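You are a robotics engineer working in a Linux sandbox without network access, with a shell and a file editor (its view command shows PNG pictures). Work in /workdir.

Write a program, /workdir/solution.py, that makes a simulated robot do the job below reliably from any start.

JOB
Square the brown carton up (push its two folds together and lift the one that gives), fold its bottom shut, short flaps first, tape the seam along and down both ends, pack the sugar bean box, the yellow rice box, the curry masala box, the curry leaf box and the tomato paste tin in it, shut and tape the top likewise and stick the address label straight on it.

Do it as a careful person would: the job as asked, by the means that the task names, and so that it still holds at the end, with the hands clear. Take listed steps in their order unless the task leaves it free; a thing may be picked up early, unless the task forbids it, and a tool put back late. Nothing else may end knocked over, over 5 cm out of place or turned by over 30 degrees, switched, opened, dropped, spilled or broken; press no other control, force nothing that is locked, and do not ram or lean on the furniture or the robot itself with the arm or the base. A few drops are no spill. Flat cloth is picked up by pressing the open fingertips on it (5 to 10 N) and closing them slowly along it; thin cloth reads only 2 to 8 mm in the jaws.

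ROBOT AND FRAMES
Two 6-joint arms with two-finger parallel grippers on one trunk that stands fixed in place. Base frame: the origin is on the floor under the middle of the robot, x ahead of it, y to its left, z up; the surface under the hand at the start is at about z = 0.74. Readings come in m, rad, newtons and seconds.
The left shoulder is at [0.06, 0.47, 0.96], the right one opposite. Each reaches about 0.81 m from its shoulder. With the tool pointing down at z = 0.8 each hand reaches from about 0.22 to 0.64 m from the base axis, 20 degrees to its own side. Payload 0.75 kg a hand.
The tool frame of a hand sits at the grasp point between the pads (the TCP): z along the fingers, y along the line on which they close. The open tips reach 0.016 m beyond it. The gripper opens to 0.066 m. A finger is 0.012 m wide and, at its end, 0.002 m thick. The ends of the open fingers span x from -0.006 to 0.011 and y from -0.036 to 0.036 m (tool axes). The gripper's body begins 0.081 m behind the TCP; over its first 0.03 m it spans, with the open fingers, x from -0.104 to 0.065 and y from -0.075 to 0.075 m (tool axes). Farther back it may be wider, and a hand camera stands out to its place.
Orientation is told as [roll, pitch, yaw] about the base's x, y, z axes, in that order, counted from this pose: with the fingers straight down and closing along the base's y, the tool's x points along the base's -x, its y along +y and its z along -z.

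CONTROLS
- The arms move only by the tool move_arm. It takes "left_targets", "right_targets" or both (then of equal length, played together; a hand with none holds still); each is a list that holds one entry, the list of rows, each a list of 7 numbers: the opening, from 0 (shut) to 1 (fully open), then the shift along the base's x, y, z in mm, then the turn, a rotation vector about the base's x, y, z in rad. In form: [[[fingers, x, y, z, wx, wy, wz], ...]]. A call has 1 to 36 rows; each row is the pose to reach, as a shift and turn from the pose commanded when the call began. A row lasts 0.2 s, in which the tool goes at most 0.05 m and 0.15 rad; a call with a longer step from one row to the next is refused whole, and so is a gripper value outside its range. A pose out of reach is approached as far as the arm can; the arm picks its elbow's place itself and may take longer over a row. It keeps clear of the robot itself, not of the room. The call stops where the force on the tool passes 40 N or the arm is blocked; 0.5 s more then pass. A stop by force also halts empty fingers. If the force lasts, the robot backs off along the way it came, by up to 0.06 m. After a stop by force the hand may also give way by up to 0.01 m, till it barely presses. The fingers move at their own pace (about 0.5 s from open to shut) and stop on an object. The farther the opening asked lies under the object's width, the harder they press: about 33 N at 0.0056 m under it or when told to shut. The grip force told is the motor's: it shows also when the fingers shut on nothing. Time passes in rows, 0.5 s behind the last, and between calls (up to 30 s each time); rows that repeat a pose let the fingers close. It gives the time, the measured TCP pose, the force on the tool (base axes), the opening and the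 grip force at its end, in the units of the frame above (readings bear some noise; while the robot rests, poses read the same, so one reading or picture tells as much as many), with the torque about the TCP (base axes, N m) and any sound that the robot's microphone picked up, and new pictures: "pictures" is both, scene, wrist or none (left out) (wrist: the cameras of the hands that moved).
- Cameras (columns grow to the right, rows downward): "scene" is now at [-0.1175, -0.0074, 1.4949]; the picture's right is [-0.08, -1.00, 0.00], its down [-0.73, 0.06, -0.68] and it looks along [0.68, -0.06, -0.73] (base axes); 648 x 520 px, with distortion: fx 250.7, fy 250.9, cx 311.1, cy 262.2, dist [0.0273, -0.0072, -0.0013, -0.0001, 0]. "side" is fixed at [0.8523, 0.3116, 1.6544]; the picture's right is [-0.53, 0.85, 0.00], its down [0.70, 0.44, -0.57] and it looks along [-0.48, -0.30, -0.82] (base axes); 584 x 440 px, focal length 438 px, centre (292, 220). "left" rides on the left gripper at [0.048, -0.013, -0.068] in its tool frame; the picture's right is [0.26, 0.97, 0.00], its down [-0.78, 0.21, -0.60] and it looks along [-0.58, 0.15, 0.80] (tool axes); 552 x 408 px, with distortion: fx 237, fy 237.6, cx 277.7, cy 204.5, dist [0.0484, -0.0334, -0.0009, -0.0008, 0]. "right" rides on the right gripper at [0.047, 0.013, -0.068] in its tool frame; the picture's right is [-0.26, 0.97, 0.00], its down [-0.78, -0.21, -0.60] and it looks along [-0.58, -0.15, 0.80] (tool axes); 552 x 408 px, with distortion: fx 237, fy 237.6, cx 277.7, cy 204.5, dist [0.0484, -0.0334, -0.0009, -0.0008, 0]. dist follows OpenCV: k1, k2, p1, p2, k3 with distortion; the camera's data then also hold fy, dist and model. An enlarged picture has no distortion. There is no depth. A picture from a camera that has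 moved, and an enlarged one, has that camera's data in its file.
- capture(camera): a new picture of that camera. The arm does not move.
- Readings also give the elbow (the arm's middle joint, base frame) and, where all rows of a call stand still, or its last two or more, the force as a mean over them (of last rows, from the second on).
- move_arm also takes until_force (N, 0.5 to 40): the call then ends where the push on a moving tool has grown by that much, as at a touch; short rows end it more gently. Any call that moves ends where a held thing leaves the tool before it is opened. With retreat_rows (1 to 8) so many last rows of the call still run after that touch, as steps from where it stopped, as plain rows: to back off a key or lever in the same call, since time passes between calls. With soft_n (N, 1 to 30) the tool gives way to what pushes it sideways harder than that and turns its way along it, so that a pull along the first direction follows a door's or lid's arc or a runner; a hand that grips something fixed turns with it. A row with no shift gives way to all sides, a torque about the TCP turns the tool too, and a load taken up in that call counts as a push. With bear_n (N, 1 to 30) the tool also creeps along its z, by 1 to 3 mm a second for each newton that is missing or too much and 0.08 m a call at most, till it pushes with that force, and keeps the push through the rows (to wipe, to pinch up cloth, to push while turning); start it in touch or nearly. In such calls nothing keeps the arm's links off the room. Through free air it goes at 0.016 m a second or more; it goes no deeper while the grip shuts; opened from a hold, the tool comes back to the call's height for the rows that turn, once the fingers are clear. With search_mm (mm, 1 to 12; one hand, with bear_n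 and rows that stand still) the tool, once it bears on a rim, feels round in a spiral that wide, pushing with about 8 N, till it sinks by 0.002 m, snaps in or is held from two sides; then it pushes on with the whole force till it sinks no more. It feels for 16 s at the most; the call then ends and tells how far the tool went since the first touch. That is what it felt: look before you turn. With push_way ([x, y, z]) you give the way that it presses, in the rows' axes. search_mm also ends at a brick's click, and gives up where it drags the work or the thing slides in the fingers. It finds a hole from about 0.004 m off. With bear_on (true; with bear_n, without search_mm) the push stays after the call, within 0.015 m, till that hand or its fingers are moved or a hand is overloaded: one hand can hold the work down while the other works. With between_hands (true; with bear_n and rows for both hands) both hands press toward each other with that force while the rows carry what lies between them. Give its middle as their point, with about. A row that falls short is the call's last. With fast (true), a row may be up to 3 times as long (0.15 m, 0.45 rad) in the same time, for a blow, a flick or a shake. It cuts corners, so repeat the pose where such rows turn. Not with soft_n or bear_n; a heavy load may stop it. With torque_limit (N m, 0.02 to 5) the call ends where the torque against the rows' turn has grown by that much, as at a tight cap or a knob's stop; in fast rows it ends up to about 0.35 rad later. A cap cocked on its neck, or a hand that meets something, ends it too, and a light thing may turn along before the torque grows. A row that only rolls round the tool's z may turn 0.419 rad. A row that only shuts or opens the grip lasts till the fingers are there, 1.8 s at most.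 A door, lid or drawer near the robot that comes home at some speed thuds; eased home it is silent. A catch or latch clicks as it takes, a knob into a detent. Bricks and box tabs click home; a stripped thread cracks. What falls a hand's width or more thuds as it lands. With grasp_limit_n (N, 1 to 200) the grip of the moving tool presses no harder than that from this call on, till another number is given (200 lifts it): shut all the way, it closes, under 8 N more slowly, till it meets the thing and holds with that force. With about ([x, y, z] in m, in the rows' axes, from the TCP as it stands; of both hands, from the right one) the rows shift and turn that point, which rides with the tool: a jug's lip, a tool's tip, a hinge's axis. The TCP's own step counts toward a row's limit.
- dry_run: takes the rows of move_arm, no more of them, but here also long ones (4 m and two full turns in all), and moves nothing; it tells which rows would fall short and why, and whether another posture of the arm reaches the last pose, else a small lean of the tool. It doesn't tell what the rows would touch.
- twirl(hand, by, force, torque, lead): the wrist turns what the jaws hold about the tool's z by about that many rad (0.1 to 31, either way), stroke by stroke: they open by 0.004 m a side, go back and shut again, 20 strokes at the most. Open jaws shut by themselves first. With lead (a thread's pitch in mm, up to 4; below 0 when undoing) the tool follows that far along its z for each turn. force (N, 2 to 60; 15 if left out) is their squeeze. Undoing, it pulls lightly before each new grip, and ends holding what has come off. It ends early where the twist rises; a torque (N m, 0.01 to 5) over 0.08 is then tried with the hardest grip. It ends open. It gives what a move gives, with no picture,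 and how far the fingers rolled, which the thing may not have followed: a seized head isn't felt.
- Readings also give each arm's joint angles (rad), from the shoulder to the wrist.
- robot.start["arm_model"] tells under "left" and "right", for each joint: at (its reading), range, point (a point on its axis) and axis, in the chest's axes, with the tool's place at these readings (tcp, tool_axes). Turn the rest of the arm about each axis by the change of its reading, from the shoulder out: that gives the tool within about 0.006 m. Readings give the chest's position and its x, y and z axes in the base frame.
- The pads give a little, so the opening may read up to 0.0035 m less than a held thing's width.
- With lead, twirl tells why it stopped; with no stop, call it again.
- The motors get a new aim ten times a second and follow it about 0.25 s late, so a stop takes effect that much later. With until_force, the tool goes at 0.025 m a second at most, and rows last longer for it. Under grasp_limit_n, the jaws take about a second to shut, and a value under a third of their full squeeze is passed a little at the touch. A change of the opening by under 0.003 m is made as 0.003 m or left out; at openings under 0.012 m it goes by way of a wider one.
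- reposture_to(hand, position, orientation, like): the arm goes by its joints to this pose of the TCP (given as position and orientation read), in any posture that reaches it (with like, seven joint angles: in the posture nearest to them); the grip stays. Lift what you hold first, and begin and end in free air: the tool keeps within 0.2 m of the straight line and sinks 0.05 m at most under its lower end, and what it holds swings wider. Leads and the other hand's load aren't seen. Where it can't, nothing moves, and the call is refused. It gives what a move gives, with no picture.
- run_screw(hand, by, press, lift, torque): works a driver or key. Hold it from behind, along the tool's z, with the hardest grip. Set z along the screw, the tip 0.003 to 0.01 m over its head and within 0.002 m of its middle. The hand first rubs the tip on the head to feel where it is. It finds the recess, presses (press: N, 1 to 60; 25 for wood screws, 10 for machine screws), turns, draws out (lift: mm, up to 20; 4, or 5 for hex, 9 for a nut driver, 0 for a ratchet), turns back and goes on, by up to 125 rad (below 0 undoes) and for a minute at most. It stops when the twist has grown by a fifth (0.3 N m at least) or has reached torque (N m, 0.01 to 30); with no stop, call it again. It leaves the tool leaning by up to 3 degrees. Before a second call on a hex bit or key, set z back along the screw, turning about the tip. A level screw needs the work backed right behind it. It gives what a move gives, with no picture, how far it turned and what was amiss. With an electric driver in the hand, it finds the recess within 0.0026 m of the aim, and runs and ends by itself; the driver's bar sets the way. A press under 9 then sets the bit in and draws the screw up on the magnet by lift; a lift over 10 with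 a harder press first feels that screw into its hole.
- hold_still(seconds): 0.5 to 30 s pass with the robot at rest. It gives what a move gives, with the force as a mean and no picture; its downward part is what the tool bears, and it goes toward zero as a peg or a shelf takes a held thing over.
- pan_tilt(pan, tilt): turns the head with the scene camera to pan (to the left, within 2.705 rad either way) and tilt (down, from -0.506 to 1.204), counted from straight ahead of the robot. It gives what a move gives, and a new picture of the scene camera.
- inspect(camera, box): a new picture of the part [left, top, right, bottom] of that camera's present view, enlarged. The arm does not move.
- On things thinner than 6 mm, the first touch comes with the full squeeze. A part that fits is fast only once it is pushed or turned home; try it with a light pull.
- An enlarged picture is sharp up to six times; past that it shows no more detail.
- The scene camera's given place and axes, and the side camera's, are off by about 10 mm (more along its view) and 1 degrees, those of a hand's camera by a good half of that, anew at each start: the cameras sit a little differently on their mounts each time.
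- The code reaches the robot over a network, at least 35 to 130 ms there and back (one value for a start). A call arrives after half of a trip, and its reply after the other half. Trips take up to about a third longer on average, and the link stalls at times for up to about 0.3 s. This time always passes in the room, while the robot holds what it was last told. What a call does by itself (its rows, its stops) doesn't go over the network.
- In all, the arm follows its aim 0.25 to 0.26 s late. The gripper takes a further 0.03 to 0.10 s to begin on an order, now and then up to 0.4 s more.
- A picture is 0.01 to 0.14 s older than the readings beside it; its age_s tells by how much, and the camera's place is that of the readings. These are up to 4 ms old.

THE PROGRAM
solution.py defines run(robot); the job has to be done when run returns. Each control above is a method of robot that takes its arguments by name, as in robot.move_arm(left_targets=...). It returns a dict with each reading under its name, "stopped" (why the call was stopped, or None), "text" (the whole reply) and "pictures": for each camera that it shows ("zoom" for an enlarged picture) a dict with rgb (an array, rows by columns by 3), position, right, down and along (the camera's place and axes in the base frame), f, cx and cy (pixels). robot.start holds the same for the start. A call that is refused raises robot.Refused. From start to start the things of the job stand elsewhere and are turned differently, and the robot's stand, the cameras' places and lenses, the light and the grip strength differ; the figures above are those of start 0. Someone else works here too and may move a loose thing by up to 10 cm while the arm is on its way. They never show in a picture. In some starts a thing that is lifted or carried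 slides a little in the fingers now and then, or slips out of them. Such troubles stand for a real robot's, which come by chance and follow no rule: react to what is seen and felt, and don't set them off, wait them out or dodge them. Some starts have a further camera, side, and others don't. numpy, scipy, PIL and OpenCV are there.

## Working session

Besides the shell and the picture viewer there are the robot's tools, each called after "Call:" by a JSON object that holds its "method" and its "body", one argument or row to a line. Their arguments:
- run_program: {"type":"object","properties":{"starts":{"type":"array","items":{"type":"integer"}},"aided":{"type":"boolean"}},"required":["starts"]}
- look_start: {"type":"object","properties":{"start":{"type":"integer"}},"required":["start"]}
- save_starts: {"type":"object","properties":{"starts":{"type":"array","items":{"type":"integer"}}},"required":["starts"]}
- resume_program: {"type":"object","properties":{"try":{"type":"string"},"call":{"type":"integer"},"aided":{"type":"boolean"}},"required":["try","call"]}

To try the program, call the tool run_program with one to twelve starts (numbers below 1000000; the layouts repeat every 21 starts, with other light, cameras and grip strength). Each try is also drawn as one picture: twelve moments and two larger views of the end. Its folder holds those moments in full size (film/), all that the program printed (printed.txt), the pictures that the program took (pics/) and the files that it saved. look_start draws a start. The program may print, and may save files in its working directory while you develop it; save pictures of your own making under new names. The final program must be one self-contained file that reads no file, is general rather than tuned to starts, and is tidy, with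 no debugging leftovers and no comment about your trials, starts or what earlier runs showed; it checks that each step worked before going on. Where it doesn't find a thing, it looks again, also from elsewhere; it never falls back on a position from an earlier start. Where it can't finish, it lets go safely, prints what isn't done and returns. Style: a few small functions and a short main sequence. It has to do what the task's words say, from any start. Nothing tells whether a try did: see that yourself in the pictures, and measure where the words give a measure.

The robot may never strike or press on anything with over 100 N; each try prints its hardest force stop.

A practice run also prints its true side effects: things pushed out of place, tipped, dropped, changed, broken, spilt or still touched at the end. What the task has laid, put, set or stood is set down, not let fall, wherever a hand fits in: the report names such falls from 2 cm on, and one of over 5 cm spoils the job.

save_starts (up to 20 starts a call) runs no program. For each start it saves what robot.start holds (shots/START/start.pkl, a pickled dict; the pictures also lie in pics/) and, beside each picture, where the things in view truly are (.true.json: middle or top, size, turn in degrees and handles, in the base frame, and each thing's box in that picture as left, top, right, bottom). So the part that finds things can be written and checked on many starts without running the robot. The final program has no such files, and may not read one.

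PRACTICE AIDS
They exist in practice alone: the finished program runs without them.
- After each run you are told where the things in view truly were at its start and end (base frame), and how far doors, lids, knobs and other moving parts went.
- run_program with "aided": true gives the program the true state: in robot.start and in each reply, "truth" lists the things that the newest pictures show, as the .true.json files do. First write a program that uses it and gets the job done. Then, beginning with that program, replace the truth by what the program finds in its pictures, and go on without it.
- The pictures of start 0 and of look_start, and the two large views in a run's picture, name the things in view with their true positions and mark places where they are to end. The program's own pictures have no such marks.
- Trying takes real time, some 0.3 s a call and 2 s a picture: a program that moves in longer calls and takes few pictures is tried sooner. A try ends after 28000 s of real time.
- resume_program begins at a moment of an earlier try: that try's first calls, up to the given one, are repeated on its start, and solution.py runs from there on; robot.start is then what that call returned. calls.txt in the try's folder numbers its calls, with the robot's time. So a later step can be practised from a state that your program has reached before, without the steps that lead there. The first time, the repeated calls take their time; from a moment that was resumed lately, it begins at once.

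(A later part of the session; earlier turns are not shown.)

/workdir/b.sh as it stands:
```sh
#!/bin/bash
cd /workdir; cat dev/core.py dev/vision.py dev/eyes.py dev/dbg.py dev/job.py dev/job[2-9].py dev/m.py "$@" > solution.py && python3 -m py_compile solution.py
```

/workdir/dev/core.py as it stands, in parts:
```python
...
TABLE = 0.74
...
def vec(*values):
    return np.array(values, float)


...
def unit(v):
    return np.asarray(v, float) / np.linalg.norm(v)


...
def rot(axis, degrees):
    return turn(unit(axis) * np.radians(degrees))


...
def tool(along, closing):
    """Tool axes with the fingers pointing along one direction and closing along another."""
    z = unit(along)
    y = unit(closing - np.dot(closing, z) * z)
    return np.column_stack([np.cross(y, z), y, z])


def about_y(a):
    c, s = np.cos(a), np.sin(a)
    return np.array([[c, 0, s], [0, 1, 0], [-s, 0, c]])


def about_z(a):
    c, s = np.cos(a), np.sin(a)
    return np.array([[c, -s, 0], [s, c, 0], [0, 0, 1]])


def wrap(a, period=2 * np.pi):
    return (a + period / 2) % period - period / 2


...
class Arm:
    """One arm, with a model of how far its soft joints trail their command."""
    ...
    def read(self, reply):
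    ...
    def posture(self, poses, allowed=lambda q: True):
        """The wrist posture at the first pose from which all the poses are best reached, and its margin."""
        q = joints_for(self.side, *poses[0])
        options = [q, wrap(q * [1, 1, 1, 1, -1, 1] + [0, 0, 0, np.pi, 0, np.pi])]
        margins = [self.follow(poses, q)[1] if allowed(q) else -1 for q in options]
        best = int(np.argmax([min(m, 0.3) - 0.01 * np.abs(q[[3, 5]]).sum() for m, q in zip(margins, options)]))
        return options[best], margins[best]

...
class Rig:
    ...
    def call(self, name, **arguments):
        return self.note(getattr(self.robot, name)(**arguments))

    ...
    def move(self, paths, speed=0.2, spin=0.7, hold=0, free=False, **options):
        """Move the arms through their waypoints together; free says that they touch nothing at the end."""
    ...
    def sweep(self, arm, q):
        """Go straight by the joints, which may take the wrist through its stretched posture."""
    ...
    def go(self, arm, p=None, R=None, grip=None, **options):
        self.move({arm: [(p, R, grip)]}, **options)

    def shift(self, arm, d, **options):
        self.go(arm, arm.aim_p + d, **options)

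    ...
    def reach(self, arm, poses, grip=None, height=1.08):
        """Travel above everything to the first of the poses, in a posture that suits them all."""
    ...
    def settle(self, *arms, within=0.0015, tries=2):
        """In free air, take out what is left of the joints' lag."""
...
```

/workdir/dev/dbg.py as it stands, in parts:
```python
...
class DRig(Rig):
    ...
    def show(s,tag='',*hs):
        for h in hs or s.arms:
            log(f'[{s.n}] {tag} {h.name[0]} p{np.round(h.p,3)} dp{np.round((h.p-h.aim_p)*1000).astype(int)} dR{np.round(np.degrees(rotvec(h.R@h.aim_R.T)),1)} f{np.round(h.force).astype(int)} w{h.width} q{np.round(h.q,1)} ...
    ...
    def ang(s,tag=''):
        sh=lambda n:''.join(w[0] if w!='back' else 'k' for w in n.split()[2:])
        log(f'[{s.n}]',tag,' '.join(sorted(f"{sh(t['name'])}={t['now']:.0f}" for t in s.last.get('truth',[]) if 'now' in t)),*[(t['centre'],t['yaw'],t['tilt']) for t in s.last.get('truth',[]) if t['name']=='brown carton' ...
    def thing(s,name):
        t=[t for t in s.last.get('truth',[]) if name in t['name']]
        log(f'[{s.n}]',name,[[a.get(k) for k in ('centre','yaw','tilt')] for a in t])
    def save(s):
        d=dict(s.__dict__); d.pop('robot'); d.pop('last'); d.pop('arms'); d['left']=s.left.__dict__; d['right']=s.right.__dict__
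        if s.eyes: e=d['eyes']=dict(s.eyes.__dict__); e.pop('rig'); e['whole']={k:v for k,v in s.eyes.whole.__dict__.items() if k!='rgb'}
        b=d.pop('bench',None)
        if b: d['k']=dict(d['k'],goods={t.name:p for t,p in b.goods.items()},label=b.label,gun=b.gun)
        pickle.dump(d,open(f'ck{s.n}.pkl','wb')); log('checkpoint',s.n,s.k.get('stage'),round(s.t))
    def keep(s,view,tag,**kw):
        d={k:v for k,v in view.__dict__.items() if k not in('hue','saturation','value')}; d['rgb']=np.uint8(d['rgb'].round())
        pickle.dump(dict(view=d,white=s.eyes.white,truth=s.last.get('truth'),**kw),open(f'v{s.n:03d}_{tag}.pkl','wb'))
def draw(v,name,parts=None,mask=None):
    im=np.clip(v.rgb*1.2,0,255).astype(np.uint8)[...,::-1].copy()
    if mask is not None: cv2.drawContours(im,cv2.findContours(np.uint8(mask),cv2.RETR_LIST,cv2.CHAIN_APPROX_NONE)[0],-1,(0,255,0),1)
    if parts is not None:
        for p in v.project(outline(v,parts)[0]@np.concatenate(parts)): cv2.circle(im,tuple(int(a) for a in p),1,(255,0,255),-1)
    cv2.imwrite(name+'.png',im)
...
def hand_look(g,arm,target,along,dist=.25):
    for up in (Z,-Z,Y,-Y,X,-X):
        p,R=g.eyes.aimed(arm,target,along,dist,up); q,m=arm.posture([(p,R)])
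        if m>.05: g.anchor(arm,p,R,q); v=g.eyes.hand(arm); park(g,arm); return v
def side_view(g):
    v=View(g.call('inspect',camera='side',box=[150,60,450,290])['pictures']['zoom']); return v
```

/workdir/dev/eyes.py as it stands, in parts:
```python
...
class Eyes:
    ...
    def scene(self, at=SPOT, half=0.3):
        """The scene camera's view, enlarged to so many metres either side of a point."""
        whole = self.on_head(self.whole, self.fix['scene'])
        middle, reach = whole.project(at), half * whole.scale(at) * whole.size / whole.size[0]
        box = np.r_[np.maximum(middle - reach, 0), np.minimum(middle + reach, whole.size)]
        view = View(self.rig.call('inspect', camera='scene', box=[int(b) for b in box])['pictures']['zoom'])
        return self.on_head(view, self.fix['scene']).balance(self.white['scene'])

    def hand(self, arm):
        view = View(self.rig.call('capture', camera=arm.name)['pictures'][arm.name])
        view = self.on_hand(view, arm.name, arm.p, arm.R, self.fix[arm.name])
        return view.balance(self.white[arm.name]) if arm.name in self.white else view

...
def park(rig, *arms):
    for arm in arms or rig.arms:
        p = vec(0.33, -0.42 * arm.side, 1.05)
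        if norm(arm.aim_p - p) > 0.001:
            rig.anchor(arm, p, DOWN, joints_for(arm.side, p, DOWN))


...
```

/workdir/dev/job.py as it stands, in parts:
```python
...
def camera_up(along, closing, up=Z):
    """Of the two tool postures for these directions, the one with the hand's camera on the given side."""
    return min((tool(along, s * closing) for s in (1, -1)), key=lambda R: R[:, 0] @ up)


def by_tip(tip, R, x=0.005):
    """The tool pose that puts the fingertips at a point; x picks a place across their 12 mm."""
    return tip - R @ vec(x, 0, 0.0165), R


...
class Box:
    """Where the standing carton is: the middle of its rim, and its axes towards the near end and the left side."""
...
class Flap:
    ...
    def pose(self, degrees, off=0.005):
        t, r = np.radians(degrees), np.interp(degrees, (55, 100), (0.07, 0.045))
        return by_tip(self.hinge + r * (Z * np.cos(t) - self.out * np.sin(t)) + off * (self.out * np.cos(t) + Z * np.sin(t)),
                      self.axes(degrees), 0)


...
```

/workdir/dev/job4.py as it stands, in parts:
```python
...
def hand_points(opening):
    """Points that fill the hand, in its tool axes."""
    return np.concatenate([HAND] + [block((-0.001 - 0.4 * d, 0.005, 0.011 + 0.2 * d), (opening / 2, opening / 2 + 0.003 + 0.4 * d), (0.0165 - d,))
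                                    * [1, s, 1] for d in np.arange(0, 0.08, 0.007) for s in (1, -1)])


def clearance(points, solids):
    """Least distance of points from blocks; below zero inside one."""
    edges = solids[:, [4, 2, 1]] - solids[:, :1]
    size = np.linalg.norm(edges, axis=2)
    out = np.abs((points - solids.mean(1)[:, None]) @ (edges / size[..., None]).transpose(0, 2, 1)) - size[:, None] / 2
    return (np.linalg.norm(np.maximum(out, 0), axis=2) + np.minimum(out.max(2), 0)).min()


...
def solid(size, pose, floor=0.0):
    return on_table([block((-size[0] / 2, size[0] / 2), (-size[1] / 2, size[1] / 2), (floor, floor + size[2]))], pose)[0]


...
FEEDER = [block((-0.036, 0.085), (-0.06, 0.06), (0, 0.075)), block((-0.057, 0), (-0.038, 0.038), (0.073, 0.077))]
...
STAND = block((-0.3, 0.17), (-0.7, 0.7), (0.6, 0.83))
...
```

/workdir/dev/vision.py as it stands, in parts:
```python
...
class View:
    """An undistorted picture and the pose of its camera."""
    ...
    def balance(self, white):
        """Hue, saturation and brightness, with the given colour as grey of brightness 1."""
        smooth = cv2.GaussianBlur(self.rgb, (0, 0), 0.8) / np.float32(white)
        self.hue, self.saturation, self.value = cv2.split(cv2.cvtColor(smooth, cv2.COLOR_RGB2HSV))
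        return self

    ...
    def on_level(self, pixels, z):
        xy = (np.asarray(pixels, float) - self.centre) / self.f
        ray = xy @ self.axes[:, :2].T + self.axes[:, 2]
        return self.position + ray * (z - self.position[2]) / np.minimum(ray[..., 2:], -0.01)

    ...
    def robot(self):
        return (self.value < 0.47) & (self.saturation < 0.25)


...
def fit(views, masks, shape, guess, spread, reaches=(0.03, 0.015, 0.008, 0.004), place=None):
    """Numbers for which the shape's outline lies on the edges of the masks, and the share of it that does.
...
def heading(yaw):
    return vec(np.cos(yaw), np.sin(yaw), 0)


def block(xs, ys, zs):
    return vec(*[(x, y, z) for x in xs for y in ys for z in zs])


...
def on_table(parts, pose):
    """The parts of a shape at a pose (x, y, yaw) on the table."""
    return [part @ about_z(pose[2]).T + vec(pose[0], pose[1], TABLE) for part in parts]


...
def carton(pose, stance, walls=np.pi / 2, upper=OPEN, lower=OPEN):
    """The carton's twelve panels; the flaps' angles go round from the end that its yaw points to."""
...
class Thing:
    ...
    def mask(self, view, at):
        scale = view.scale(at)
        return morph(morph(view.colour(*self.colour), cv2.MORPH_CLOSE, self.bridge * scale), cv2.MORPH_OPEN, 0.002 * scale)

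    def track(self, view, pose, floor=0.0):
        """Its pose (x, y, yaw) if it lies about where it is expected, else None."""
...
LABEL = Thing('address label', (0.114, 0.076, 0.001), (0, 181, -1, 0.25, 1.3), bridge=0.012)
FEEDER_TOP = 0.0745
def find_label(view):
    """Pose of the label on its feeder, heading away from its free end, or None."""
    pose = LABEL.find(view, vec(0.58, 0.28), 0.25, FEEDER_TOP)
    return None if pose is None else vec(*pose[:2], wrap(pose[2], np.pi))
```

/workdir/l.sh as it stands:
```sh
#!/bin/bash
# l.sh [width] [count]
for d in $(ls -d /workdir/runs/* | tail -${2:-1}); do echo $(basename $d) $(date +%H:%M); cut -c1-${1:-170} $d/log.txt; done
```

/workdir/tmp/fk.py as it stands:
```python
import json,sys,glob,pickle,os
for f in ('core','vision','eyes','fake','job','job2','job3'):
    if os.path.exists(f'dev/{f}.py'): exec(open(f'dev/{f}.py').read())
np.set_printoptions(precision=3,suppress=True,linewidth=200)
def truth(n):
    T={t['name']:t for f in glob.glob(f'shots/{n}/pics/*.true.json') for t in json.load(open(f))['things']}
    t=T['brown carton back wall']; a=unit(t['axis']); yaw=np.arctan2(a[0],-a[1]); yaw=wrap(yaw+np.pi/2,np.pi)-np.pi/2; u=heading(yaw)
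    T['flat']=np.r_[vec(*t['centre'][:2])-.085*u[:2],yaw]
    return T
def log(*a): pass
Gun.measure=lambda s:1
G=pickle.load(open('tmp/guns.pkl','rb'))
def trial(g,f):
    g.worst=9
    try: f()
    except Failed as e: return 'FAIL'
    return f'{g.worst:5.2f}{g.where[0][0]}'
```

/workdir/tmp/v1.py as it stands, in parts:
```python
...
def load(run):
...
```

View /workdir/tmp/m.png

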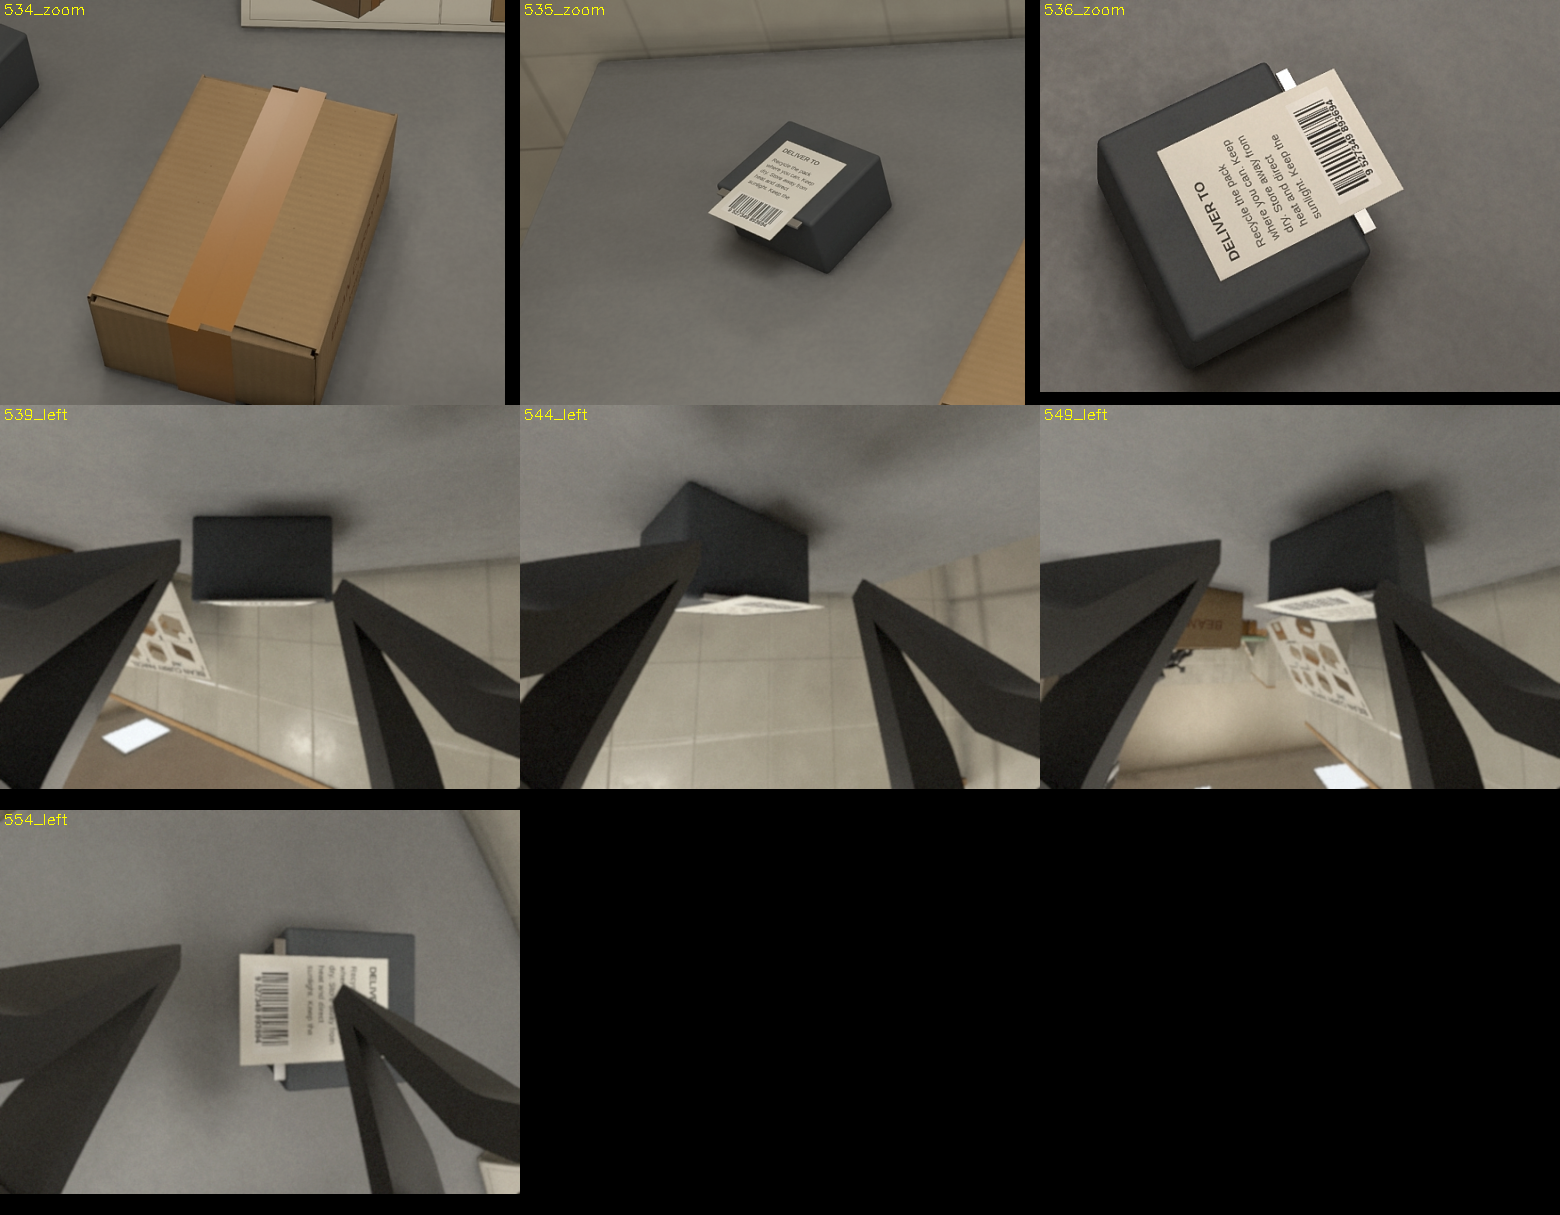

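```bash
cd /workdir && cat > tmp/p4.py <<'E'
exec(open('tmp/fk.py').read()); exec(open('dev/job4.py').read())
for n in range(20):
    T=truth(n); t=T['address label']; print(n,t['centre'],wrap(t['yaw']+90,180), [ (k,T[k]['centre'],T[k]['yaw']) for k in T if 'feeder' in k or 'leaflet' in k])
import pickle
for f in sorted(glob.glob('runs/065_start0/v*_lab.pkl'))[-1:]:
    d=pickle.load(open(f,'rb')); v=View.__new__(View); v.__dict__.update(d['view']); v.rgb=np.float32(v.rgb); v.balance(d['white']['left'])
    print(v.on_level([[254,153],[254,270],[411,158],[411,262]],.815)); print(LABEL.track(v,d['lab'],FEEDER_TOP), LABEL.dbg)
E
python3 tmp/p4.py
cat > dev/f7.py <<'E'
def run(robot):
    g=DRig(robot,'064_start0/ck481'); eyes=g.eyes; a=g.left
    lab=find_label(eyes.scene(vec(.58,.28,.8),.25)); log(lab); g.thing('label')
    h=heading(lab[2]); s=np.cross(Z,h); c=vec(*lab[:2],.815)
    R=camera_up(h-np.tan(np.radians(15))*Z,Z,s)
    p,_=by_tip(c-.042*h,R)
    g.reach(a,[(p-.05*h+.03*Z,R),(p,R)],.4,height=1.0)
    v=eyes.hand(a); g.keep(v,'lab',lab=lab); log(LABEL.track(v,lab,FEEDER_TOP),LABEL.dbg)
    g.go(a,p-.03*h,speed=.05,free=True); g.settle(a)
    v=eyes.hand(a); g.keep(v,'lab',lab=lab)
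    g.go(a,p,speed=.03,free=True); g.settle(a)
    v=eyes.hand(a); g.keep(v,'lab',lab=lab)
    g.go(a,grip=0,hold=4); g.show('shut',a); eyes.hand(a); g.thing('label')
    for up,back in ((.015,0),(.03,0),(.045,0),(.06,.0),(.08,.01),(.12,.03)):
        g.go(a,p+up*Z-back*h,speed=.03); g.show('up',a); g.call('inspect',camera='side',box=[280,260,430,410]); g.thing('label')
    eyes.hand(a); eyes.scene(a.p,.15)
    g.save()
E
./b.sh dev/f7.py
```

```text
0 [0.581, 0.265, 0.815] -33.0 []
1 [0.641, 0.35, 0.815] 0.0 []
2 [0.635, 0.08, 0.815] -14.0 []
3 [0.615, 0.319, 0.815] 31.0 []
4 [0.56, 0.312, 0.815] 14.0 [('label feeder', [0.586, 0.318, 0.777], -76.0)]
5 [0.675, 0.171, 0.815] -36.0 []
6 [0.645, 0.067, 0.815] 39.0 []
7 [0.589, 0.342, 0.815] -4.0 []
8 [0.591, 0.3, 0.815] 0.0 []
9 [0.688, 0.211, 0.815] -18.0 []
10 [0.546, 0.312, 0.815] 7.0 []
11 [0.591, 0.3, 0.815] 0.0 []
12 [0.648, 0.272, 0.815] 11.0 []
13 [0.697, 0.195, 0.815] 23.0 []
14 [0.563, 0.413, 0.815] 17.0 [('label feeder', [0.588, 0.42, 0.777], -73.0)]
15 [0.7, 0.152, 0.815] 10.0 []
16 [0.618, 0.316, 0.815] 12.0 []
17 [0.606, 0.322, 0.815] 21.0 []
18 [0.666, 0.172, 0.815] 8.0 []
19 [0.646, 0.345, 0.815] -2.0 []
[[0.555 0.333 0.815]
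 [0.514 0.27  0.815]
 [0.654 0.271 0.815]
 [0.612 0.206 0.815]]
[ 0.583  0.27  -0.568] 0.8629032258064516
```

Call:
{"method": "resume_program", "body": {
  "try": "064_start0",
  "call": 481,
  "aided": true
}}

```text
start 0: the program ran to its end; ended at 829 s after 25 calls; force stops 0; side effects: pk label is still touched; picture: runs/066_start0/film.png
truly, at the start (base frame, m): brown carton middle [0.35, -0.03, 0.742], turned -81.0 degrees; sugar bean box middle [0.329, 0.158, 0.761], turned 20.0 degrees; brown carton inside top [0.306, -0.037, 0.828], turned -81.0 degrees; yellow rice box middle [0.282, 0.334, 0.761], turned -127.0 degrees; curry masala box middle [0.521, 0.071, 0.755], turned 15.0 degrees; curry leaf box middle [0.45, 0.199, 0.754], turned -3.0 degrees; tomato paste tin middle [0.252, -0.398, 0.759], turned -117.0 degrees; address label middle [0.581, 0.265, 0.815], turned -123.0 degrees; brown carton left wall middle [0.344, 0.005, 0.749], turned to 2.0 degrees (shut 90.0, open 0.0); brown carton front bottom flap middle [0.257, -0.045, 0.742], turned to 0.0 degrees (shut 90.0, open 0.0); brown carton left bottom flap middle [0.255, -0.01, 0.749], turned to 0.0 degrees (shut 90.0, open 0.0); brown carton back wall middle [0.378, -0.197, 0.752], turned to 178.0 degrees (shut 90.0, open 0.0); brown carton left top flap middle [0.433, 0.02, 0.749], turned to 0.0 degrees (shut 90.0, open 0.0); brown carton front top flap middle [0.442, -0.014, 0.742], turned to 0.0 degrees (shut 90.0, open 0.0); brown carton back bottom flap middle [0.285, -0.213, 0.752], turned to 0.0 degrees (shut 90.0, open 0.0); brown carton back top flap middle [0.47, -0.182, 0.752], turned to 0.0 degrees (shut 90.0, open 0.0)
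truly, at the end (base frame, m): brown carton middle [0.346, -0.112, 0.792], turned 157.0 degrees; address label middle [0.55, 0.285, 0.918], turned -123.0 degrees; red tape gun middle [0.435, -0.389, 0.769], turned 15.0 degrees; label feeder middle [0.603, 0.251, 0.777], turned -123.0 degrees; brown carton back wall middle [0.408, 0.05, 0.792], turned to 92.1 degrees (shut 90.0, open 0.0); brown carton back top flap middle [0.391, 0.01, 0.843], turned to 90.3 degrees (shut 90.0, open 0.0); brown carton front top flap middle [0.363, -0.072, 0.844], turned to 89.1 degrees (shut 90.0, open 0.0); brown carton left wall middle [0.489, -0.078, 0.792], turned to 87.9 degrees (shut 90.0, open 0.0); brown carton left top flap middle [0.449, -0.063, 0.839], turned to 90.0 degrees (shut 90.0, open 0.0); brown carton right top flap middle [0.305, 0.001, 0.839], turned to 90.0 degrees (shut 90.0, open 0.0); leaflet middle [0.754, -0.259, 0.873], turned -97.0 degrees; brown carton right wall middle [0.265, 0.017, 0.792], turned to 87.9 degrees (shut 90.0, open 0.0)
truly, parts that move: brown carton left wall turns from 90 (shut) to 0 (open) degrees: 2 at the start, 2 to 87.9 on the way, 87.9 at the end; brown carton front bottom flap turns from 90 (shut) to 0 (open) degrees: 0 at the start, 0 to 0 on the way, 0 at the end; brown carton left bottom flap turns from 90 (shut) to 0 (open) degrees: 0 at the start, 0 to 0 on the way, 0 at the end; brown carton back wall turns from 90 (shut) to 0 (open) degrees: 178 at the start, 92.1 to 178 on the way, 92.1 at the end; brown carton left top flap turns from 90 (shut) to 0 (open) degrees: 0 at the start, 0 to 90 on the way, 90 at the end; brown carton front top flap turns from 90 (shut) to 0 (open) degrees: 0 at the start, 0 to 89.1 on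 the way, 89.1 at the end; brown carton back bottom flap turns from 90 (shut) to 0 (open) degrees: 0 at the start, 0 to 90 on the way, 90 at the end; brown carton back top flap turns from 90 (shut) to 0 (open) degrees: 0 at the start, 0 to 90.3 on the way, 90.3 at the end
```

```bash
cd /workdir && ./l.sh; ls runs/066_start0/pics | tail -14 | tr '\n' ' '; python3 mont.py last '53[6-9]*,5[4-9]*' 4 400
```

```text
066_start0 04:14
[ 0.5864  0.27   -0.5643]
[482] label [[[0.581, 0.265, 0.815], -123.0, 0], [[0.603, 0.251, 0.777], -123.0, 0]]
[ 0.5904  0.2672 -0.5712] 0.6017699115044248
[491] shut l p[0.542 0.305 0.823] dp[1 0 4] dR[-0.5 -0.6 -0. ] f[-16   7  14] w0.0 q[ 0.2  0.7  2.2 -0.4 -1.   1.7]
[492] label [[[0.582, 0.265, 0.819], -123.0, 0], [[0.603, 0.251, 0.777], -123.0, 0]]
[493] up l p[0.54  0.305 0.839] dp[0 0 5] dR[-0.1 -0.2  0.1] f[ 3  0 -6] w0.0 q[ 0.2  0.6  2.2 -0.4 -1.   1.7]
[494] label [[[0.581, 0.266, 0.827], -123.0, 13], [[0.603, 0.251, 0.777], -123.0, 0]]
[495] up l p[0.541 0.304 0.854] dp[ 1 -1  5] dR[-0.1 -0.2 -0. ] f[ 3 -1 -5] w0.0 q[ 0.2  0.6  2.2 -0.4 -1.   1.7]
[496] label [[[0.579, 0.266, 0.835], -123.0, 23], [[0.603, 0.251, 0.777], -123.0, 0]]
[497] up l p[0.541 0.305 0.869] dp[1 0 5] dR[-0.1 -0.4  0.1] f[ 4  0 -5] w0.0 q[ 0.2  0.5  2.2 -0.5 -0.9  1.8]
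[498] label [[[0.577, 0.268, 0.844], -123.0, 30], [[0.603, 0.251, 0.777], -123.0, 0]]
[499] up l p[0.54  0.305 0.883] dp[0 0 4] dR[-0.1 -0.4  0.1] f[ 6 -1 -5] w0.0 q[ 0.2  0.5  2.2 -0.5 -0.9  1.8]
[500] label [[[0.575, 0.268, 0.859], -123.0, 30], [[0.603, 0.251, 0.777], -123.0, 0]]
[501] up l p[0.532 0.311 0.903] dp[0 1 4] dR[-0.  -0.3 -0.2] f[ 4 -1 -5] w0.0 q[ 0.2  0.4  2.2 -0.5 -0.9  1.8]
[502] label [[[0.568, 0.275, 0.878], -123.0, 30], [[0.603, 0.251, 0.777], -123.0, 0]]
[503] up l p[0.514 0.322 0.943] dp[0 0 4] dR[-0.1 -0.5 -0.1] f[ 5  0 -3] w0.0 q[ 0.2  0.2  2.3 -0.6 -0.8  1.9]
[504] label [[[0.55, 0.285, 0.918], -123.0, 30], [[0.603, 0.251, 0.777], -123.0, 0]]
checkpoint 506 tape2 829
550_zoom.json 550_zoom.png 552_zoom.json 552_zoom.png 554_zoom.json 554_zoom.png 556_zoom.json 556_zoom.png 558_zoom.json 558_zoom.png 559_left.json 559_left.png 560_zoom.json 560_zoom.png /workdir/runs/066_start0 13
```

View /workdir/tmp/m.png

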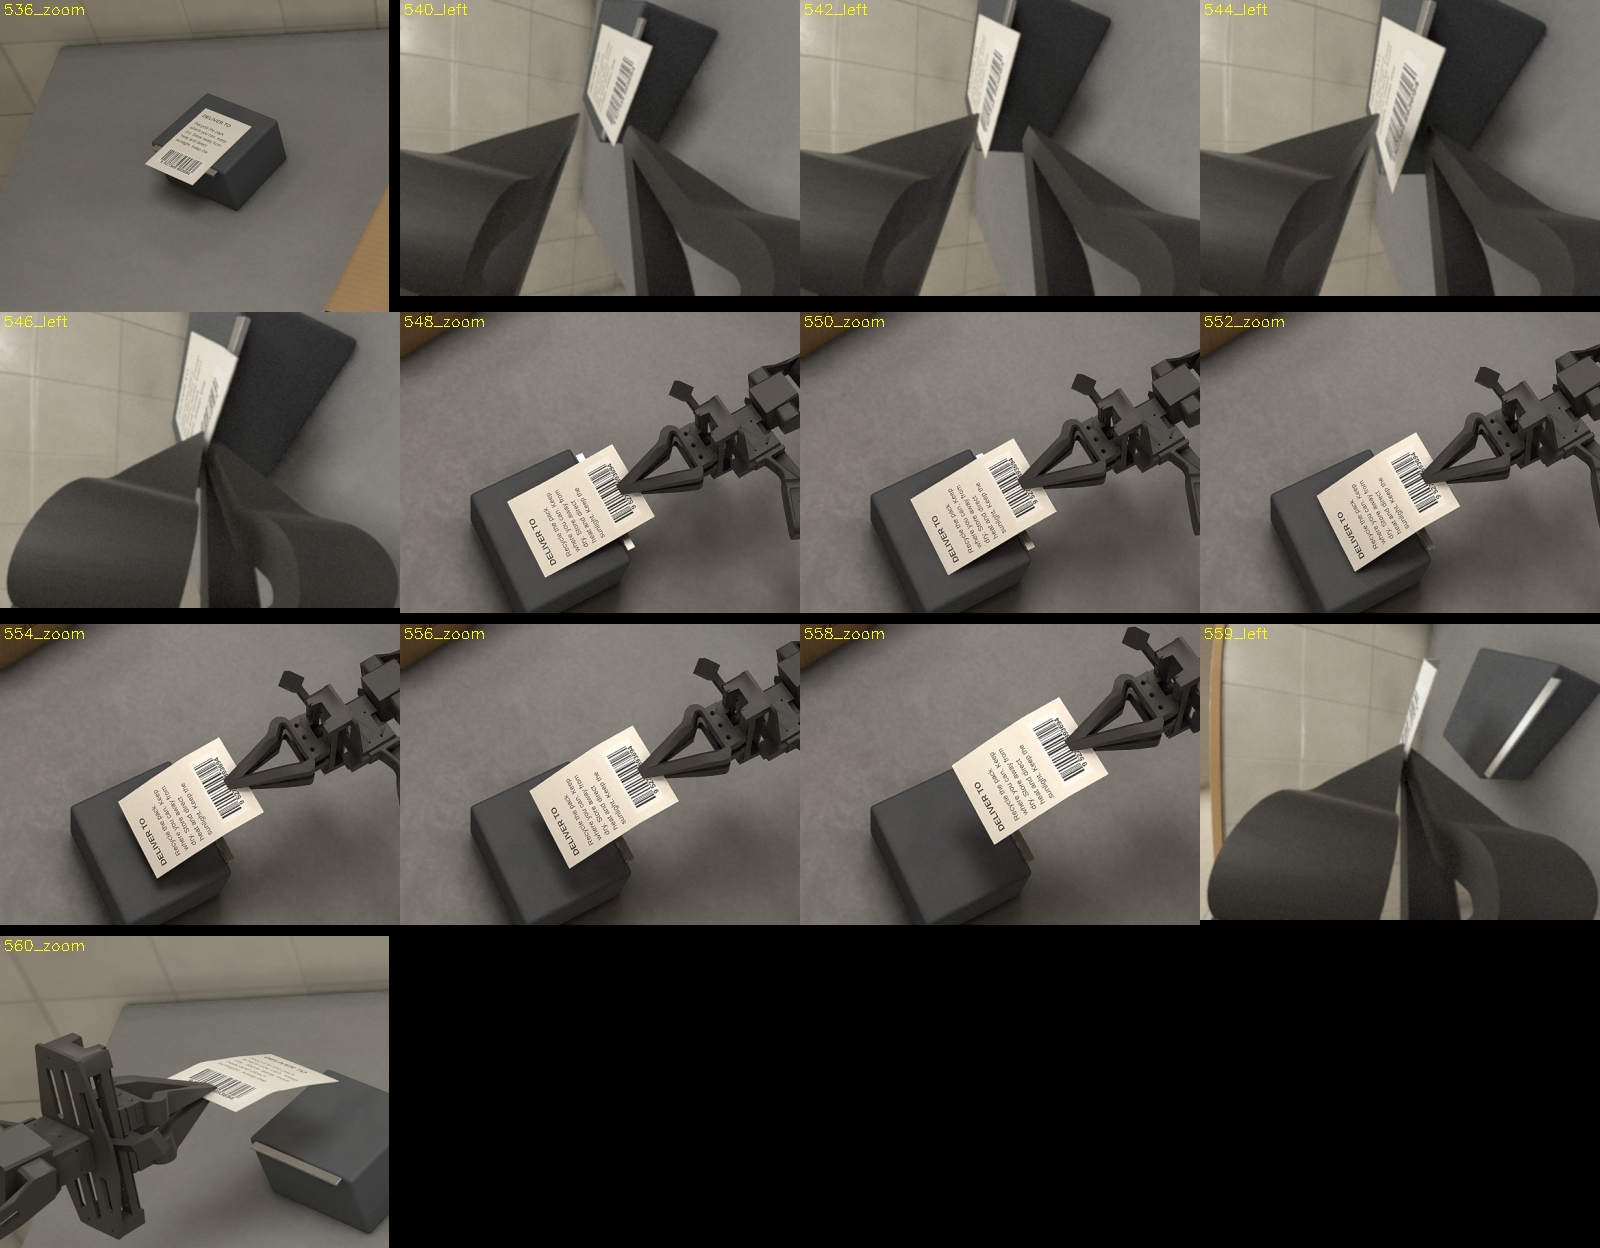

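```bash
cd /workdir && cat > dev/job5.py <<'E'


# ---------------------------------------------------------------- the label

THIRD = 0.038
TOP = 0.0025


class Label:
    """The address label, pinched by its free end. Its axes start there: along it, to its left, and up."""

    def __init__(self, arm, skew, flip):
        self.arm = arm
        self.axes = tool(heading(np.radians(skew)), flip * Z).T
        self.origin = vec(0.005, 0, 0.0165) - self.axes @ vec(0.015, np.clip(-0.0005 * skew, -0.02, 0.02), 0)
        self.pitch = rot(np.cross(Z, heading(np.radians(skew))), 13)

    def tool_pose(self, origin, axes):
        R = axes @ self.axes.T
        return origin - R @ self.origin, R

    def taking(self, pose):
        """The way of the hand to the label on its feeder, and the pose to which it lifts it."""
        axes = about_z(pose[2])
        p, R = self.tool_pose(vec(*pose[:2], TABLE + FEEDER_TOP + 0.006) - 1.5 * THIRD * axes[:, 0], axes @ self.pitch)
        back = 0.03 * unit(R[:, 2] * [1, 1, 0])
        return [(p - back + 0.14 * Z, R), (p - back, R), (p, R), (p + 0.14 * Z, R)]

    def laying(self, box, hang):
        """The tool pose while the label's other end rests on the carton and its loose part slopes by so many degrees."""
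        axes = rot(-box.w, -30) @ np.column_stack([-box.m, box.w, Z])
        fold = box.at(-1.5 * THIRD, 0.044, TOP + 0.001) + 2 * THIRD * (box.m * np.cos(np.radians(hang)) + Z * np.sin(np.radians(hang)))
        return self.tool_pose(fold - THIRD * axes[:, 0], axes)

    def measure(self, view):
        """See how the label hangs in the fingers; gives how much of its outline was found."""
        arm = self.arm

        def held(x):
            return self.origin + self.axes @ vec(x[0], x[1], 0), self.axes @ about_z(x[2])

        def shape(x):
            origin, axes = held(x)
            at, axes, parts = arm.p + arm.R @ origin, arm.R @ axes, []
            for bend in (x[3], x[4], x[5]):
                axes = axes @ about_y(bend)
                parts.append(at + block((0, THIRD), (-0.038, 0.038), (0,)) @ axes.T)
                at = at + THIRD * axes[:, 0]
            return parts

        x, support = fit([view], [LABEL.mask(view, arm.p)], shape, vec(0, 0, 0, 0, 0.22, 0.06), vec(0.005, 0.008, 0.15, 0.05, 0.1, 0.05),
                         (0.025, 0.012, 0.006, 0.004))
        draw(view, f'lab{len(os.listdir("."))}', shape(x)); log('label', (x[:2] * 1000).round(1), np.degrees(x[2:]).round(1), round(support, 2))
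        self.origin, self.axes = held(x)
        return support


def plan_label(rig, pose, box):
    """The pinch that has the most room, both at the feeder and on the carton."""
    solids = np.array([STAND, block((0, 1), (-1, 1), (0.6, TABLE)), *on_table(FEEDER[:1], pose), solid((0.247, 0.177, 0.105), box.pose)])

    def merit(label, skew):
        ways = label.taking(pose), [label.laying(box, hang) for hang in (80, 45, 0)]
        room = min(clearance(p + hand_points(0.02) @ R.T, solids[:-1] if way is ways[1] and False else solids) for way in ways for p, R in way)
        margin = min(label.arm.posture(way)[1] for way in ways)
        label.dbg = (skew, flip, round(room, 4), round(margin, 2))
        return min(room, 0.006) + 0.1 * min(margin, 0.1) - 0.00003 * abs(skew)

    best = (-9,)
    for skew, flip in itertools.product(range(30, -91, -15), (1, -1)):
        label = Label(rig.left, skew, flip)
        best = max(best, (merit(label, skew), label), key=lambda b: b[0])
    return best[1]


def pressing(box, along, up):
    return by_tip(box.at(along, 0.044, TOP + up), camera_up(-Z + 0.15 * box.w, box.w, -box.m), 0.005)


def stick_label(rig, eyes, pose, box):
    left, right = rig.arms
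    label = plan_label(rig, pose, box); log(label.dbg)
    way = label.taking(pose)
    rig.reach(left, way, 0.4, height=0.95)
    rig.go(left, *way[1], speed=0.1, free=True)
    rig.go(left, *way[2], speed=0.04, free=True)
    rig.settle(left)
    rig.go(left, grip=0, hold=4); rig.show('shut', left)
    rig.go(left, *way[3], speed=0.06)
    hover = label.laying(box, 80)
    hover = (label.laying(box, 45)[0] + 0.03 * Z, hover[1])
    rig.sweep(left, left.posture([(hover[0] + 0.05 * Z, hover[1]), label.laying(box, 0)])[0])
    rig.go(left, *hover, speed=0.08, free=True)
    rig.settle(left)
    label.measure(eyes.scene(left.p - 0.04 * box.m, 0.15)); rig.thing('label')
    rig.go(left, *label.laying(box, 55), speed=0.04, free=True)
    rig.settle(left)
    for hang in (45, 35, 25, 15, 7, 0):
        rig.go(left, *label.laying(box, hang), speed=0.03); rig.show('', left); side_view(rig); rig.thing('label')
    rig.reach(right, [pressing(box, -0.038, 0.06), pressing(box, -0.038, 0)], 0.55, height=0.95)
    for along in (-0.038, -0.003):
        rig.move({right: [pressing(box, along, 0.01), pressing(box, along, -0.008)]}, speed=0.04, hold=2); rig.show('press', right)
        side_view(rig); rig.thing('label')
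        if along < -0.02:
            rig.go(right, *pressing(box, along, 0.01), speed=0.04)
    rig.go(left, grip=0.2, hold=2); side_view(rig); rig.thing('label')
    for _ in range(3):
        rig.shift(left, -0.012 * unit(left.aim_R[:, 2] * [1, 1, 0]), speed=0.02); rig.show(); side_view(rig); rig.thing('label')
    rig.shift(left, 0.08 * Z - 0.02 * left.aim_R[:, 2], speed=0.08)
    park(rig, left)
    rig.move({right: [pressing(box, along, -0.008) for along in (0.02, 0.048)]}, speed=0.03, hold=2); rig.show('wiped', right); side_view(rig); rig.thing('label')
    rig.shift(right, 0.08 * Z, speed=0.08)
    park(rig, right)
E
cat > tmp/p4.py <<'E'
exec(open('tmp/fk.py').read()); exec(open('dev/job4.py').read()); exec(open('dev/job5.py').read())
class R_: left=Arm('left',-1); right=Arm('right',1)
box=Box(vec(.38,-.028,np.radians(158)),.1025)
import time
for n in range(20):
    T=truth(n); t=T['address label']; pose=vec(*t['centre'][:2],np.radians(wrap(t['yaw']+90,180))); t0=time.time()
    l=plan_label(R_,pose,box); print(n,pose,l.dbg,round(time.time()-t0,1))
l=Label(R_.left,0,1); print(l.laying(box,0), l.taking(pose)[2])
print(pressing(box,0,0), R_.right.posture([pressing(box,a,0) for a in (-.04,.05)]))
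E
python3 tmp/p4.py
```

```text
0 [ 0.581  0.265 -0.576] (0, 1, np.float64(0.0012), np.float64(0.47)) 0.1
1 [0.641 0.35  0.   ] (0, 1, np.float64(0.0012), np.float64(0.47)) 0.1
2 [ 0.635  0.08  -0.244] (0, -1, np.float64(0.0012), np.float64(0.31)) 0.1
3 [0.615 0.319 0.541] (0, 1, np.float64(0.0012), np.float64(0.35)) 0.1
4 [0.56  0.312 0.244] (0, 1, np.float64(0.0012), np.float64(0.47)) 0.1
5 [ 0.675  0.171 -0.628] (0, 1, np.float64(0.0012), np.float64(0.37)) 0.1
6 [0.645 0.067 0.681] (-60, -1, np.float64(-0.0051), np.float64(0.29)) 0.1
7 [ 0.589  0.342 -0.07 ] (0, 1, np.float64(0.0012), np.float64(0.47)) 0.1
8 [0.591 0.3   0.   ] (0, 1, np.float64(0.0012), np.float64(0.47)) 0.1
9 [ 0.688  0.211 -0.314] (0, 1, np.float64(0.0012), np.float64(0.38)) 0.1
10 [0.546 0.312 0.122] (0, 1, np.float64(0.0012), np.float64(0.47)) 0.1
11 [0.591 0.3   0.   ] (0, 1, np.float64(0.0012), np.float64(0.47)) 0.1
12 [0.648 0.272 0.192] (0, 1, np.float64(0.0012), np.float64(0.39)) 0.1
13 [0.697 0.195 0.401] (-15, 1, np.float64(0.0005), np.float64(0.22)) 0.1
14 [0.563 0.413 0.297] (0, 1, np.float64(0.0012), np.float64(0.47)) 0.1
15 [0.7   0.152 0.175] (0, -1, np.float64(0.0012), np.float64(0.15)) 0.1
16 [0.618 0.316 0.209] (0, 1, np.float64(0.0012), np.float64(0.46)) 0.1
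17 [0.606 0.322 0.367] (0, 1, np.float64(0.0012), np.float64(0.44)) 0.1
18 [0.666 0.172 0.14 ] (0, -1, np.float64(0.0012), np.float64(0.27)) 0.1
19 [ 0.646  0.345 -0.035] (0, 1, np.float64(0.0012), np.float64(0.47)) 0.1
(array([0.345, 0.028, 0.866]), array([[ 0.375,  0.464,  0.803],
       [ 0.927, -0.187, -0.324],
       [ 0.   ,  0.866, -0.5  ]])) (array([0.587, 0.342, 0.821]), array([[ 0.035,  0.225,  0.974],
       [ 0.999, -0.008, -0.034],
       [ 0.   ,  0.974, -0.225]]))
(array([0.4  , 0.009, 0.861]), array([[-0.927,  0.37 ,  0.056],
       [ 0.375,  0.917,  0.138],
       [-0.   ,  0.148, -0.989]])) (array([0.872, 0.902, 0.804, 0.048, 1.294, 1.247]), np.float64(0.31803858917738925))
```

```bash
cd /workdir && cat > dev/f7.py <<'E'
def run(robot):
    g=DRig(robot,'064_start0/ck481'); eyes=g.eyes; a=g.left
    lab=find_label(eyes.scene(vec(.58,.28,.8),.25)); log(lab); g.thing('label')
    box=Box(g.k['box'][:3],.1025)
    try: stick_label(g,eyes,lab,box)
    except (Failed,robot.Refused) as e: log('FAILED',e)
    eyes.scene(box.top,.15); g.thing('label'); g.ang()
    hand_look(g,g.left,box.at(0,.044),-box.w-.25*Z,.15)
    g.save()
E
sed -i "s/box=\[150,60,450,290\]/box=[215,135,385,265]/" dev/dbg.py; ./b.sh dev/f7.py
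```

```text
(no output)
```

Call:
{"method": "resume_program", "body": {
  "try": "064_start0",
  "call": 481,
  "aided": true
}}

```text
start 0: the program ran to its end; ended at 873 s after 53 calls; force stops 0; side effects: none; picture: runs/067_start0/film.png
truly, at the start (base frame, m): brown carton middle [0.35, -0.03, 0.742], turned -81.0 degrees; sugar bean box middle [0.329, 0.158, 0.761], turned 20.0 degrees; brown carton inside top [0.306, -0.037, 0.828], turned -81.0 degrees; yellow rice box middle [0.282, 0.334, 0.761], turned -127.0 degrees; curry masala box middle [0.521, 0.071, 0.755], turned 15.0 degrees; curry leaf box middle [0.45, 0.199, 0.754], turned -3.0 degrees; tomato paste tin middle [0.252, -0.398, 0.759], turned -117.0 degrees; address label middle [0.581, 0.265, 0.815], turned -123.0 degrees; brown carton left wall middle [0.344, 0.005, 0.749], turned to 2.0 degrees (shut 90.0, open 0.0); brown carton front bottom flap middle [0.257, -0.045, 0.742], turned to 0.0 degrees (shut 90.0, open 0.0); brown carton left bottom flap middle [0.255, -0.01, 0.749], turned to 0.0 degrees (shut 90.0, open 0.0); brown carton back wall middle [0.378, -0.197, 0.752], turned to 178.0 degrees (shut 90.0, open 0.0); brown carton left top flap middle [0.433, 0.02, 0.749], turned to 0.0 degrees (shut 90.0, open 0.0); brown carton front top flap middle [0.442, -0.014, 0.742], turned to 0.0 degrees (shut 90.0, open 0.0); brown carton back bottom flap middle [0.285, -0.213, 0.752], turned to 0.0 degrees (shut 90.0, open 0.0); brown carton back top flap middle [0.47, -0.182, 0.752], turned to 0.0 degrees (shut 90.0, open 0.0)
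truly, at the end (base frame, m): brown carton middle [0.342, -0.108, 0.792], turned 158.0 degrees; address label middle [0.385, 0.017, 0.845], turned -112.0 degrees; red tape gun middle [0.435, -0.389, 0.769], turned 15.0 degrees; brown carton front top flap middle [0.358, -0.068, 0.844], turned to 89.0 degrees (shut 90.0, open 0.0); label feeder middle [0.603, 0.251, 0.777], turned -123.0 degrees; brown carton left top flap middle [0.444, -0.057, 0.839], turned to 90.0 degrees (shut 90.0, open 0.0); brown carton back wall middle [0.401, 0.055, 0.792], turned to 92.1 degrees (shut 90.0, open 0.0)
truly, parts that move: brown carton left wall turns from 90 (shut) to 0 (open) degrees: 2 at the start, 2 to 87.9 on the way, 87.9 at the end; brown carton front bottom flap turns from 90 (shut) to 0 (open) degrees: 0 at the start, 0 to 0 on the way, 0 at the end; brown carton left bottom flap turns from 90 (shut) to 0 (open) degrees: 0 at the start, 0 to 0 on the way, 0 at the end; brown carton back wall turns from 90 (shut) to 0 (open) degrees: 178 at the start, 92.1 to 178 on the way, 92.1 at the end; brown carton left top flap turns from 90 (shut) to 0 (open) degrees: 0 at the start, 0 to 90 on the way, 90 at the end; brown carton front top flap turns from 90 (shut) to 0 (open) degrees: 0 at the start, 0 to 89.1 on the way, 89 at the end; brown carton back bottom flap turns from 90 (shut) to 0 (open) degrees: 0 at the start, 0 to 90 on the way, 90 at the end; brown carton back top flap turns from 90 (shut) to 0 (open) degrees: 0 at the start, 0 to 90.3 on the way, 90.3 at the end
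```

```bash
cd /workdir && ./l.sh 130 | sed 's/, \[\[0.603.*//' ; python3 mont.py last './lab*,54[0-9]*,5[5-9]*' 5 320
```

```text
067_start0 04:20
[ 0.5864  0.27   -0.5643]
[482] label [[[0.581, 0.265, 0.815], -123.0, 0]
(0, 1, np.float64(0.0012), np.float64(0.46))
[490] shut l p[0.533 0.297 0.82 ] dp[-1  0  0] dR[-0.3 -0.5 -0. ] f[-4  3  9] w0.0009 q[ 0.2  0.7  2.2 -0.4 -1.1 -1.5]
label [-0.4 -0.5] [-0.6 -0.1 12.4  3.4] 0.97
[495] label [[[0.404, 0.005, 0.913], -113.0, 43]
[497]  l p[0.367 0.022 0.918] dp[ 0  0 -1] dR[ 0.2  0.  -0.2] f[ 2 -3  1] w0.0 q[ 1.2  0.4  1.8 -1.5  0.7  0.5]
[498] label [[[0.405, 0.006, 0.882], -113.0, 44]
[499]  l p[0.358 0.026 0.909] dp[0 1 0] dR[ 0.3 -0.1 -0.1] f[ 1 -1  2] w0.0 q[ 1.2  0.4  1.9 -1.6  0.7  0.5]
[500] label [[[0.4, 0.008, 0.877], -113.0, 36]
[501]  l p[0.352 0.029 0.897] dp[0 1 0] dR[ 0.2 -0.1 -0.1] f[ 1 -1  2] w0.0 q[ 1.2  0.4  1.9 -1.6  0.7  0.6]
[502] label [[[0.397, 0.01, 0.871], -113.0, 28]
[503]  l p[0.348 0.031 0.884] dp[ 0  1 -1] dR[ 0.2 -0.  -0.2] f[ 0 -1  2] w0.0 q[ 1.2  0.5  1.9 -1.7  0.7  0.6]
[504] label [[[0.395, 0.011, 0.864], -113.0, 20]
[505]  l p[0.346 0.031 0.874] dp[0 1 0] dR[ 0.2 -0.  -0.2] f[ 1 -1  2] w0.0 q[ 1.2  0.5  1.9 -1.7  0.7  0.7]
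[506] label [[[0.394, 0.011, 0.859], -113.0, 13]
[507]  l p[0.345 0.032 0.865] dp[-1  1 -1] dR[ 0.4  0.1 -0.1] f[ 2 -1  3] w0.0 q[ 1.2  0.5  1.9 -1.7  0.7  0.7]
[508] label [[[0.394, 0.011, 0.855], -113.0, 2]
[512] press r p[ 0.436 -0.004  0.865] dp[ 0  0 12] dR[ 0.5 -0.4 -0. ] f[ 0 -1 21] w0.0369 q[0.9 0.9 0.8 0.  1.3 1.3]
[513] label [[[0.394, 0.012, 0.854], -113.0, 0]
[515] press r p[0.403 0.01  0.865] dp[ 0  1 12] dR[ 0.8 -0.6 -0.1] f[ 1  0 18] w0.0366 q[0.9 0.8 0.9 0.  1.2 1.3]
[516] label [[[0.394, 0.012, 0.854], -113.0, 0]
[518] label [[[0.392, 0.013, 0.851], -113.0, 0]
[519]  l p[0.336 0.035 0.871] dp[1 0 5] dR[-0.4 -0.2 -0.2] f[ 3 -6 -4] w0.013 q[ 1.3  0.5  2.  -1.7  0.7  0.7]
[519]  r p[0.403 0.01  0.865] dp[ 0  1 12] dR[ 0.9 -0.7  0. ] f[ 2 -1 18] w0.0363 q[0.9 0.8 0.9 0.  1.2 1.3]
[520] label [[[0.393, 0.013, 0.852], -113.0, 0]
[521]  l p[0.324 0.039 0.87 ] dp[ 1 -1  5] dR[-0.4 -0.2 -0.3] f[ 3 -6 -4] w0.013 q[ 1.3  0.5  2.  -1.7  0.8  0.8]
[521]  r p[0.403 0.01  0.865] dp[ 0  1 12] dR[ 0.9 -0.7  0. ] f[ 1 -2 18] w0.0363 q[0.9 0.8 0.9 0.  1.2 1.3]
[522] label [[[0.391, 0.013, 0.847], -113.0, 0]
[523]  l p[0.313 0.043 0.871] dp[ 1 -1  5] dR[-0.4 -0.3 -0.4] f[ 2 -6 -4] w0.013 q[ 1.3  0.5  2.  -1.7  0.8  0.8]
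[523]  r p[0.403 0.01  0.865] dp[ 0  1 12] dR[ 0.9 -0.7  0. ] f[ 0  0 17] w0.0363 q[0.9 0.8 0.9 0.  1.2 1.3]
[524] label [[[0.391, 0.013, 0.846], -113.0, 0]
[527] wiped r p[0.361 0.028 0.866] dp[ 6 -1 13] dR[ 0.8 -1.2 -0.1] f[8 8 4] w0.0357 q[1.  0.8 1.  0.  1.2 1.4]
[528] label [[[0.385, 0.017, 0.845], -112.0, 0]
[531] label [[[0.385, 0.017, 0.845], -112.0, 0]
[531]  ftf=89 kw=92 ltf=90 ([0.342, -0.108, 0.792], 158.0, 90)
checkpoint 534 tape2 873
/workdir/runs/067_start0 17
```

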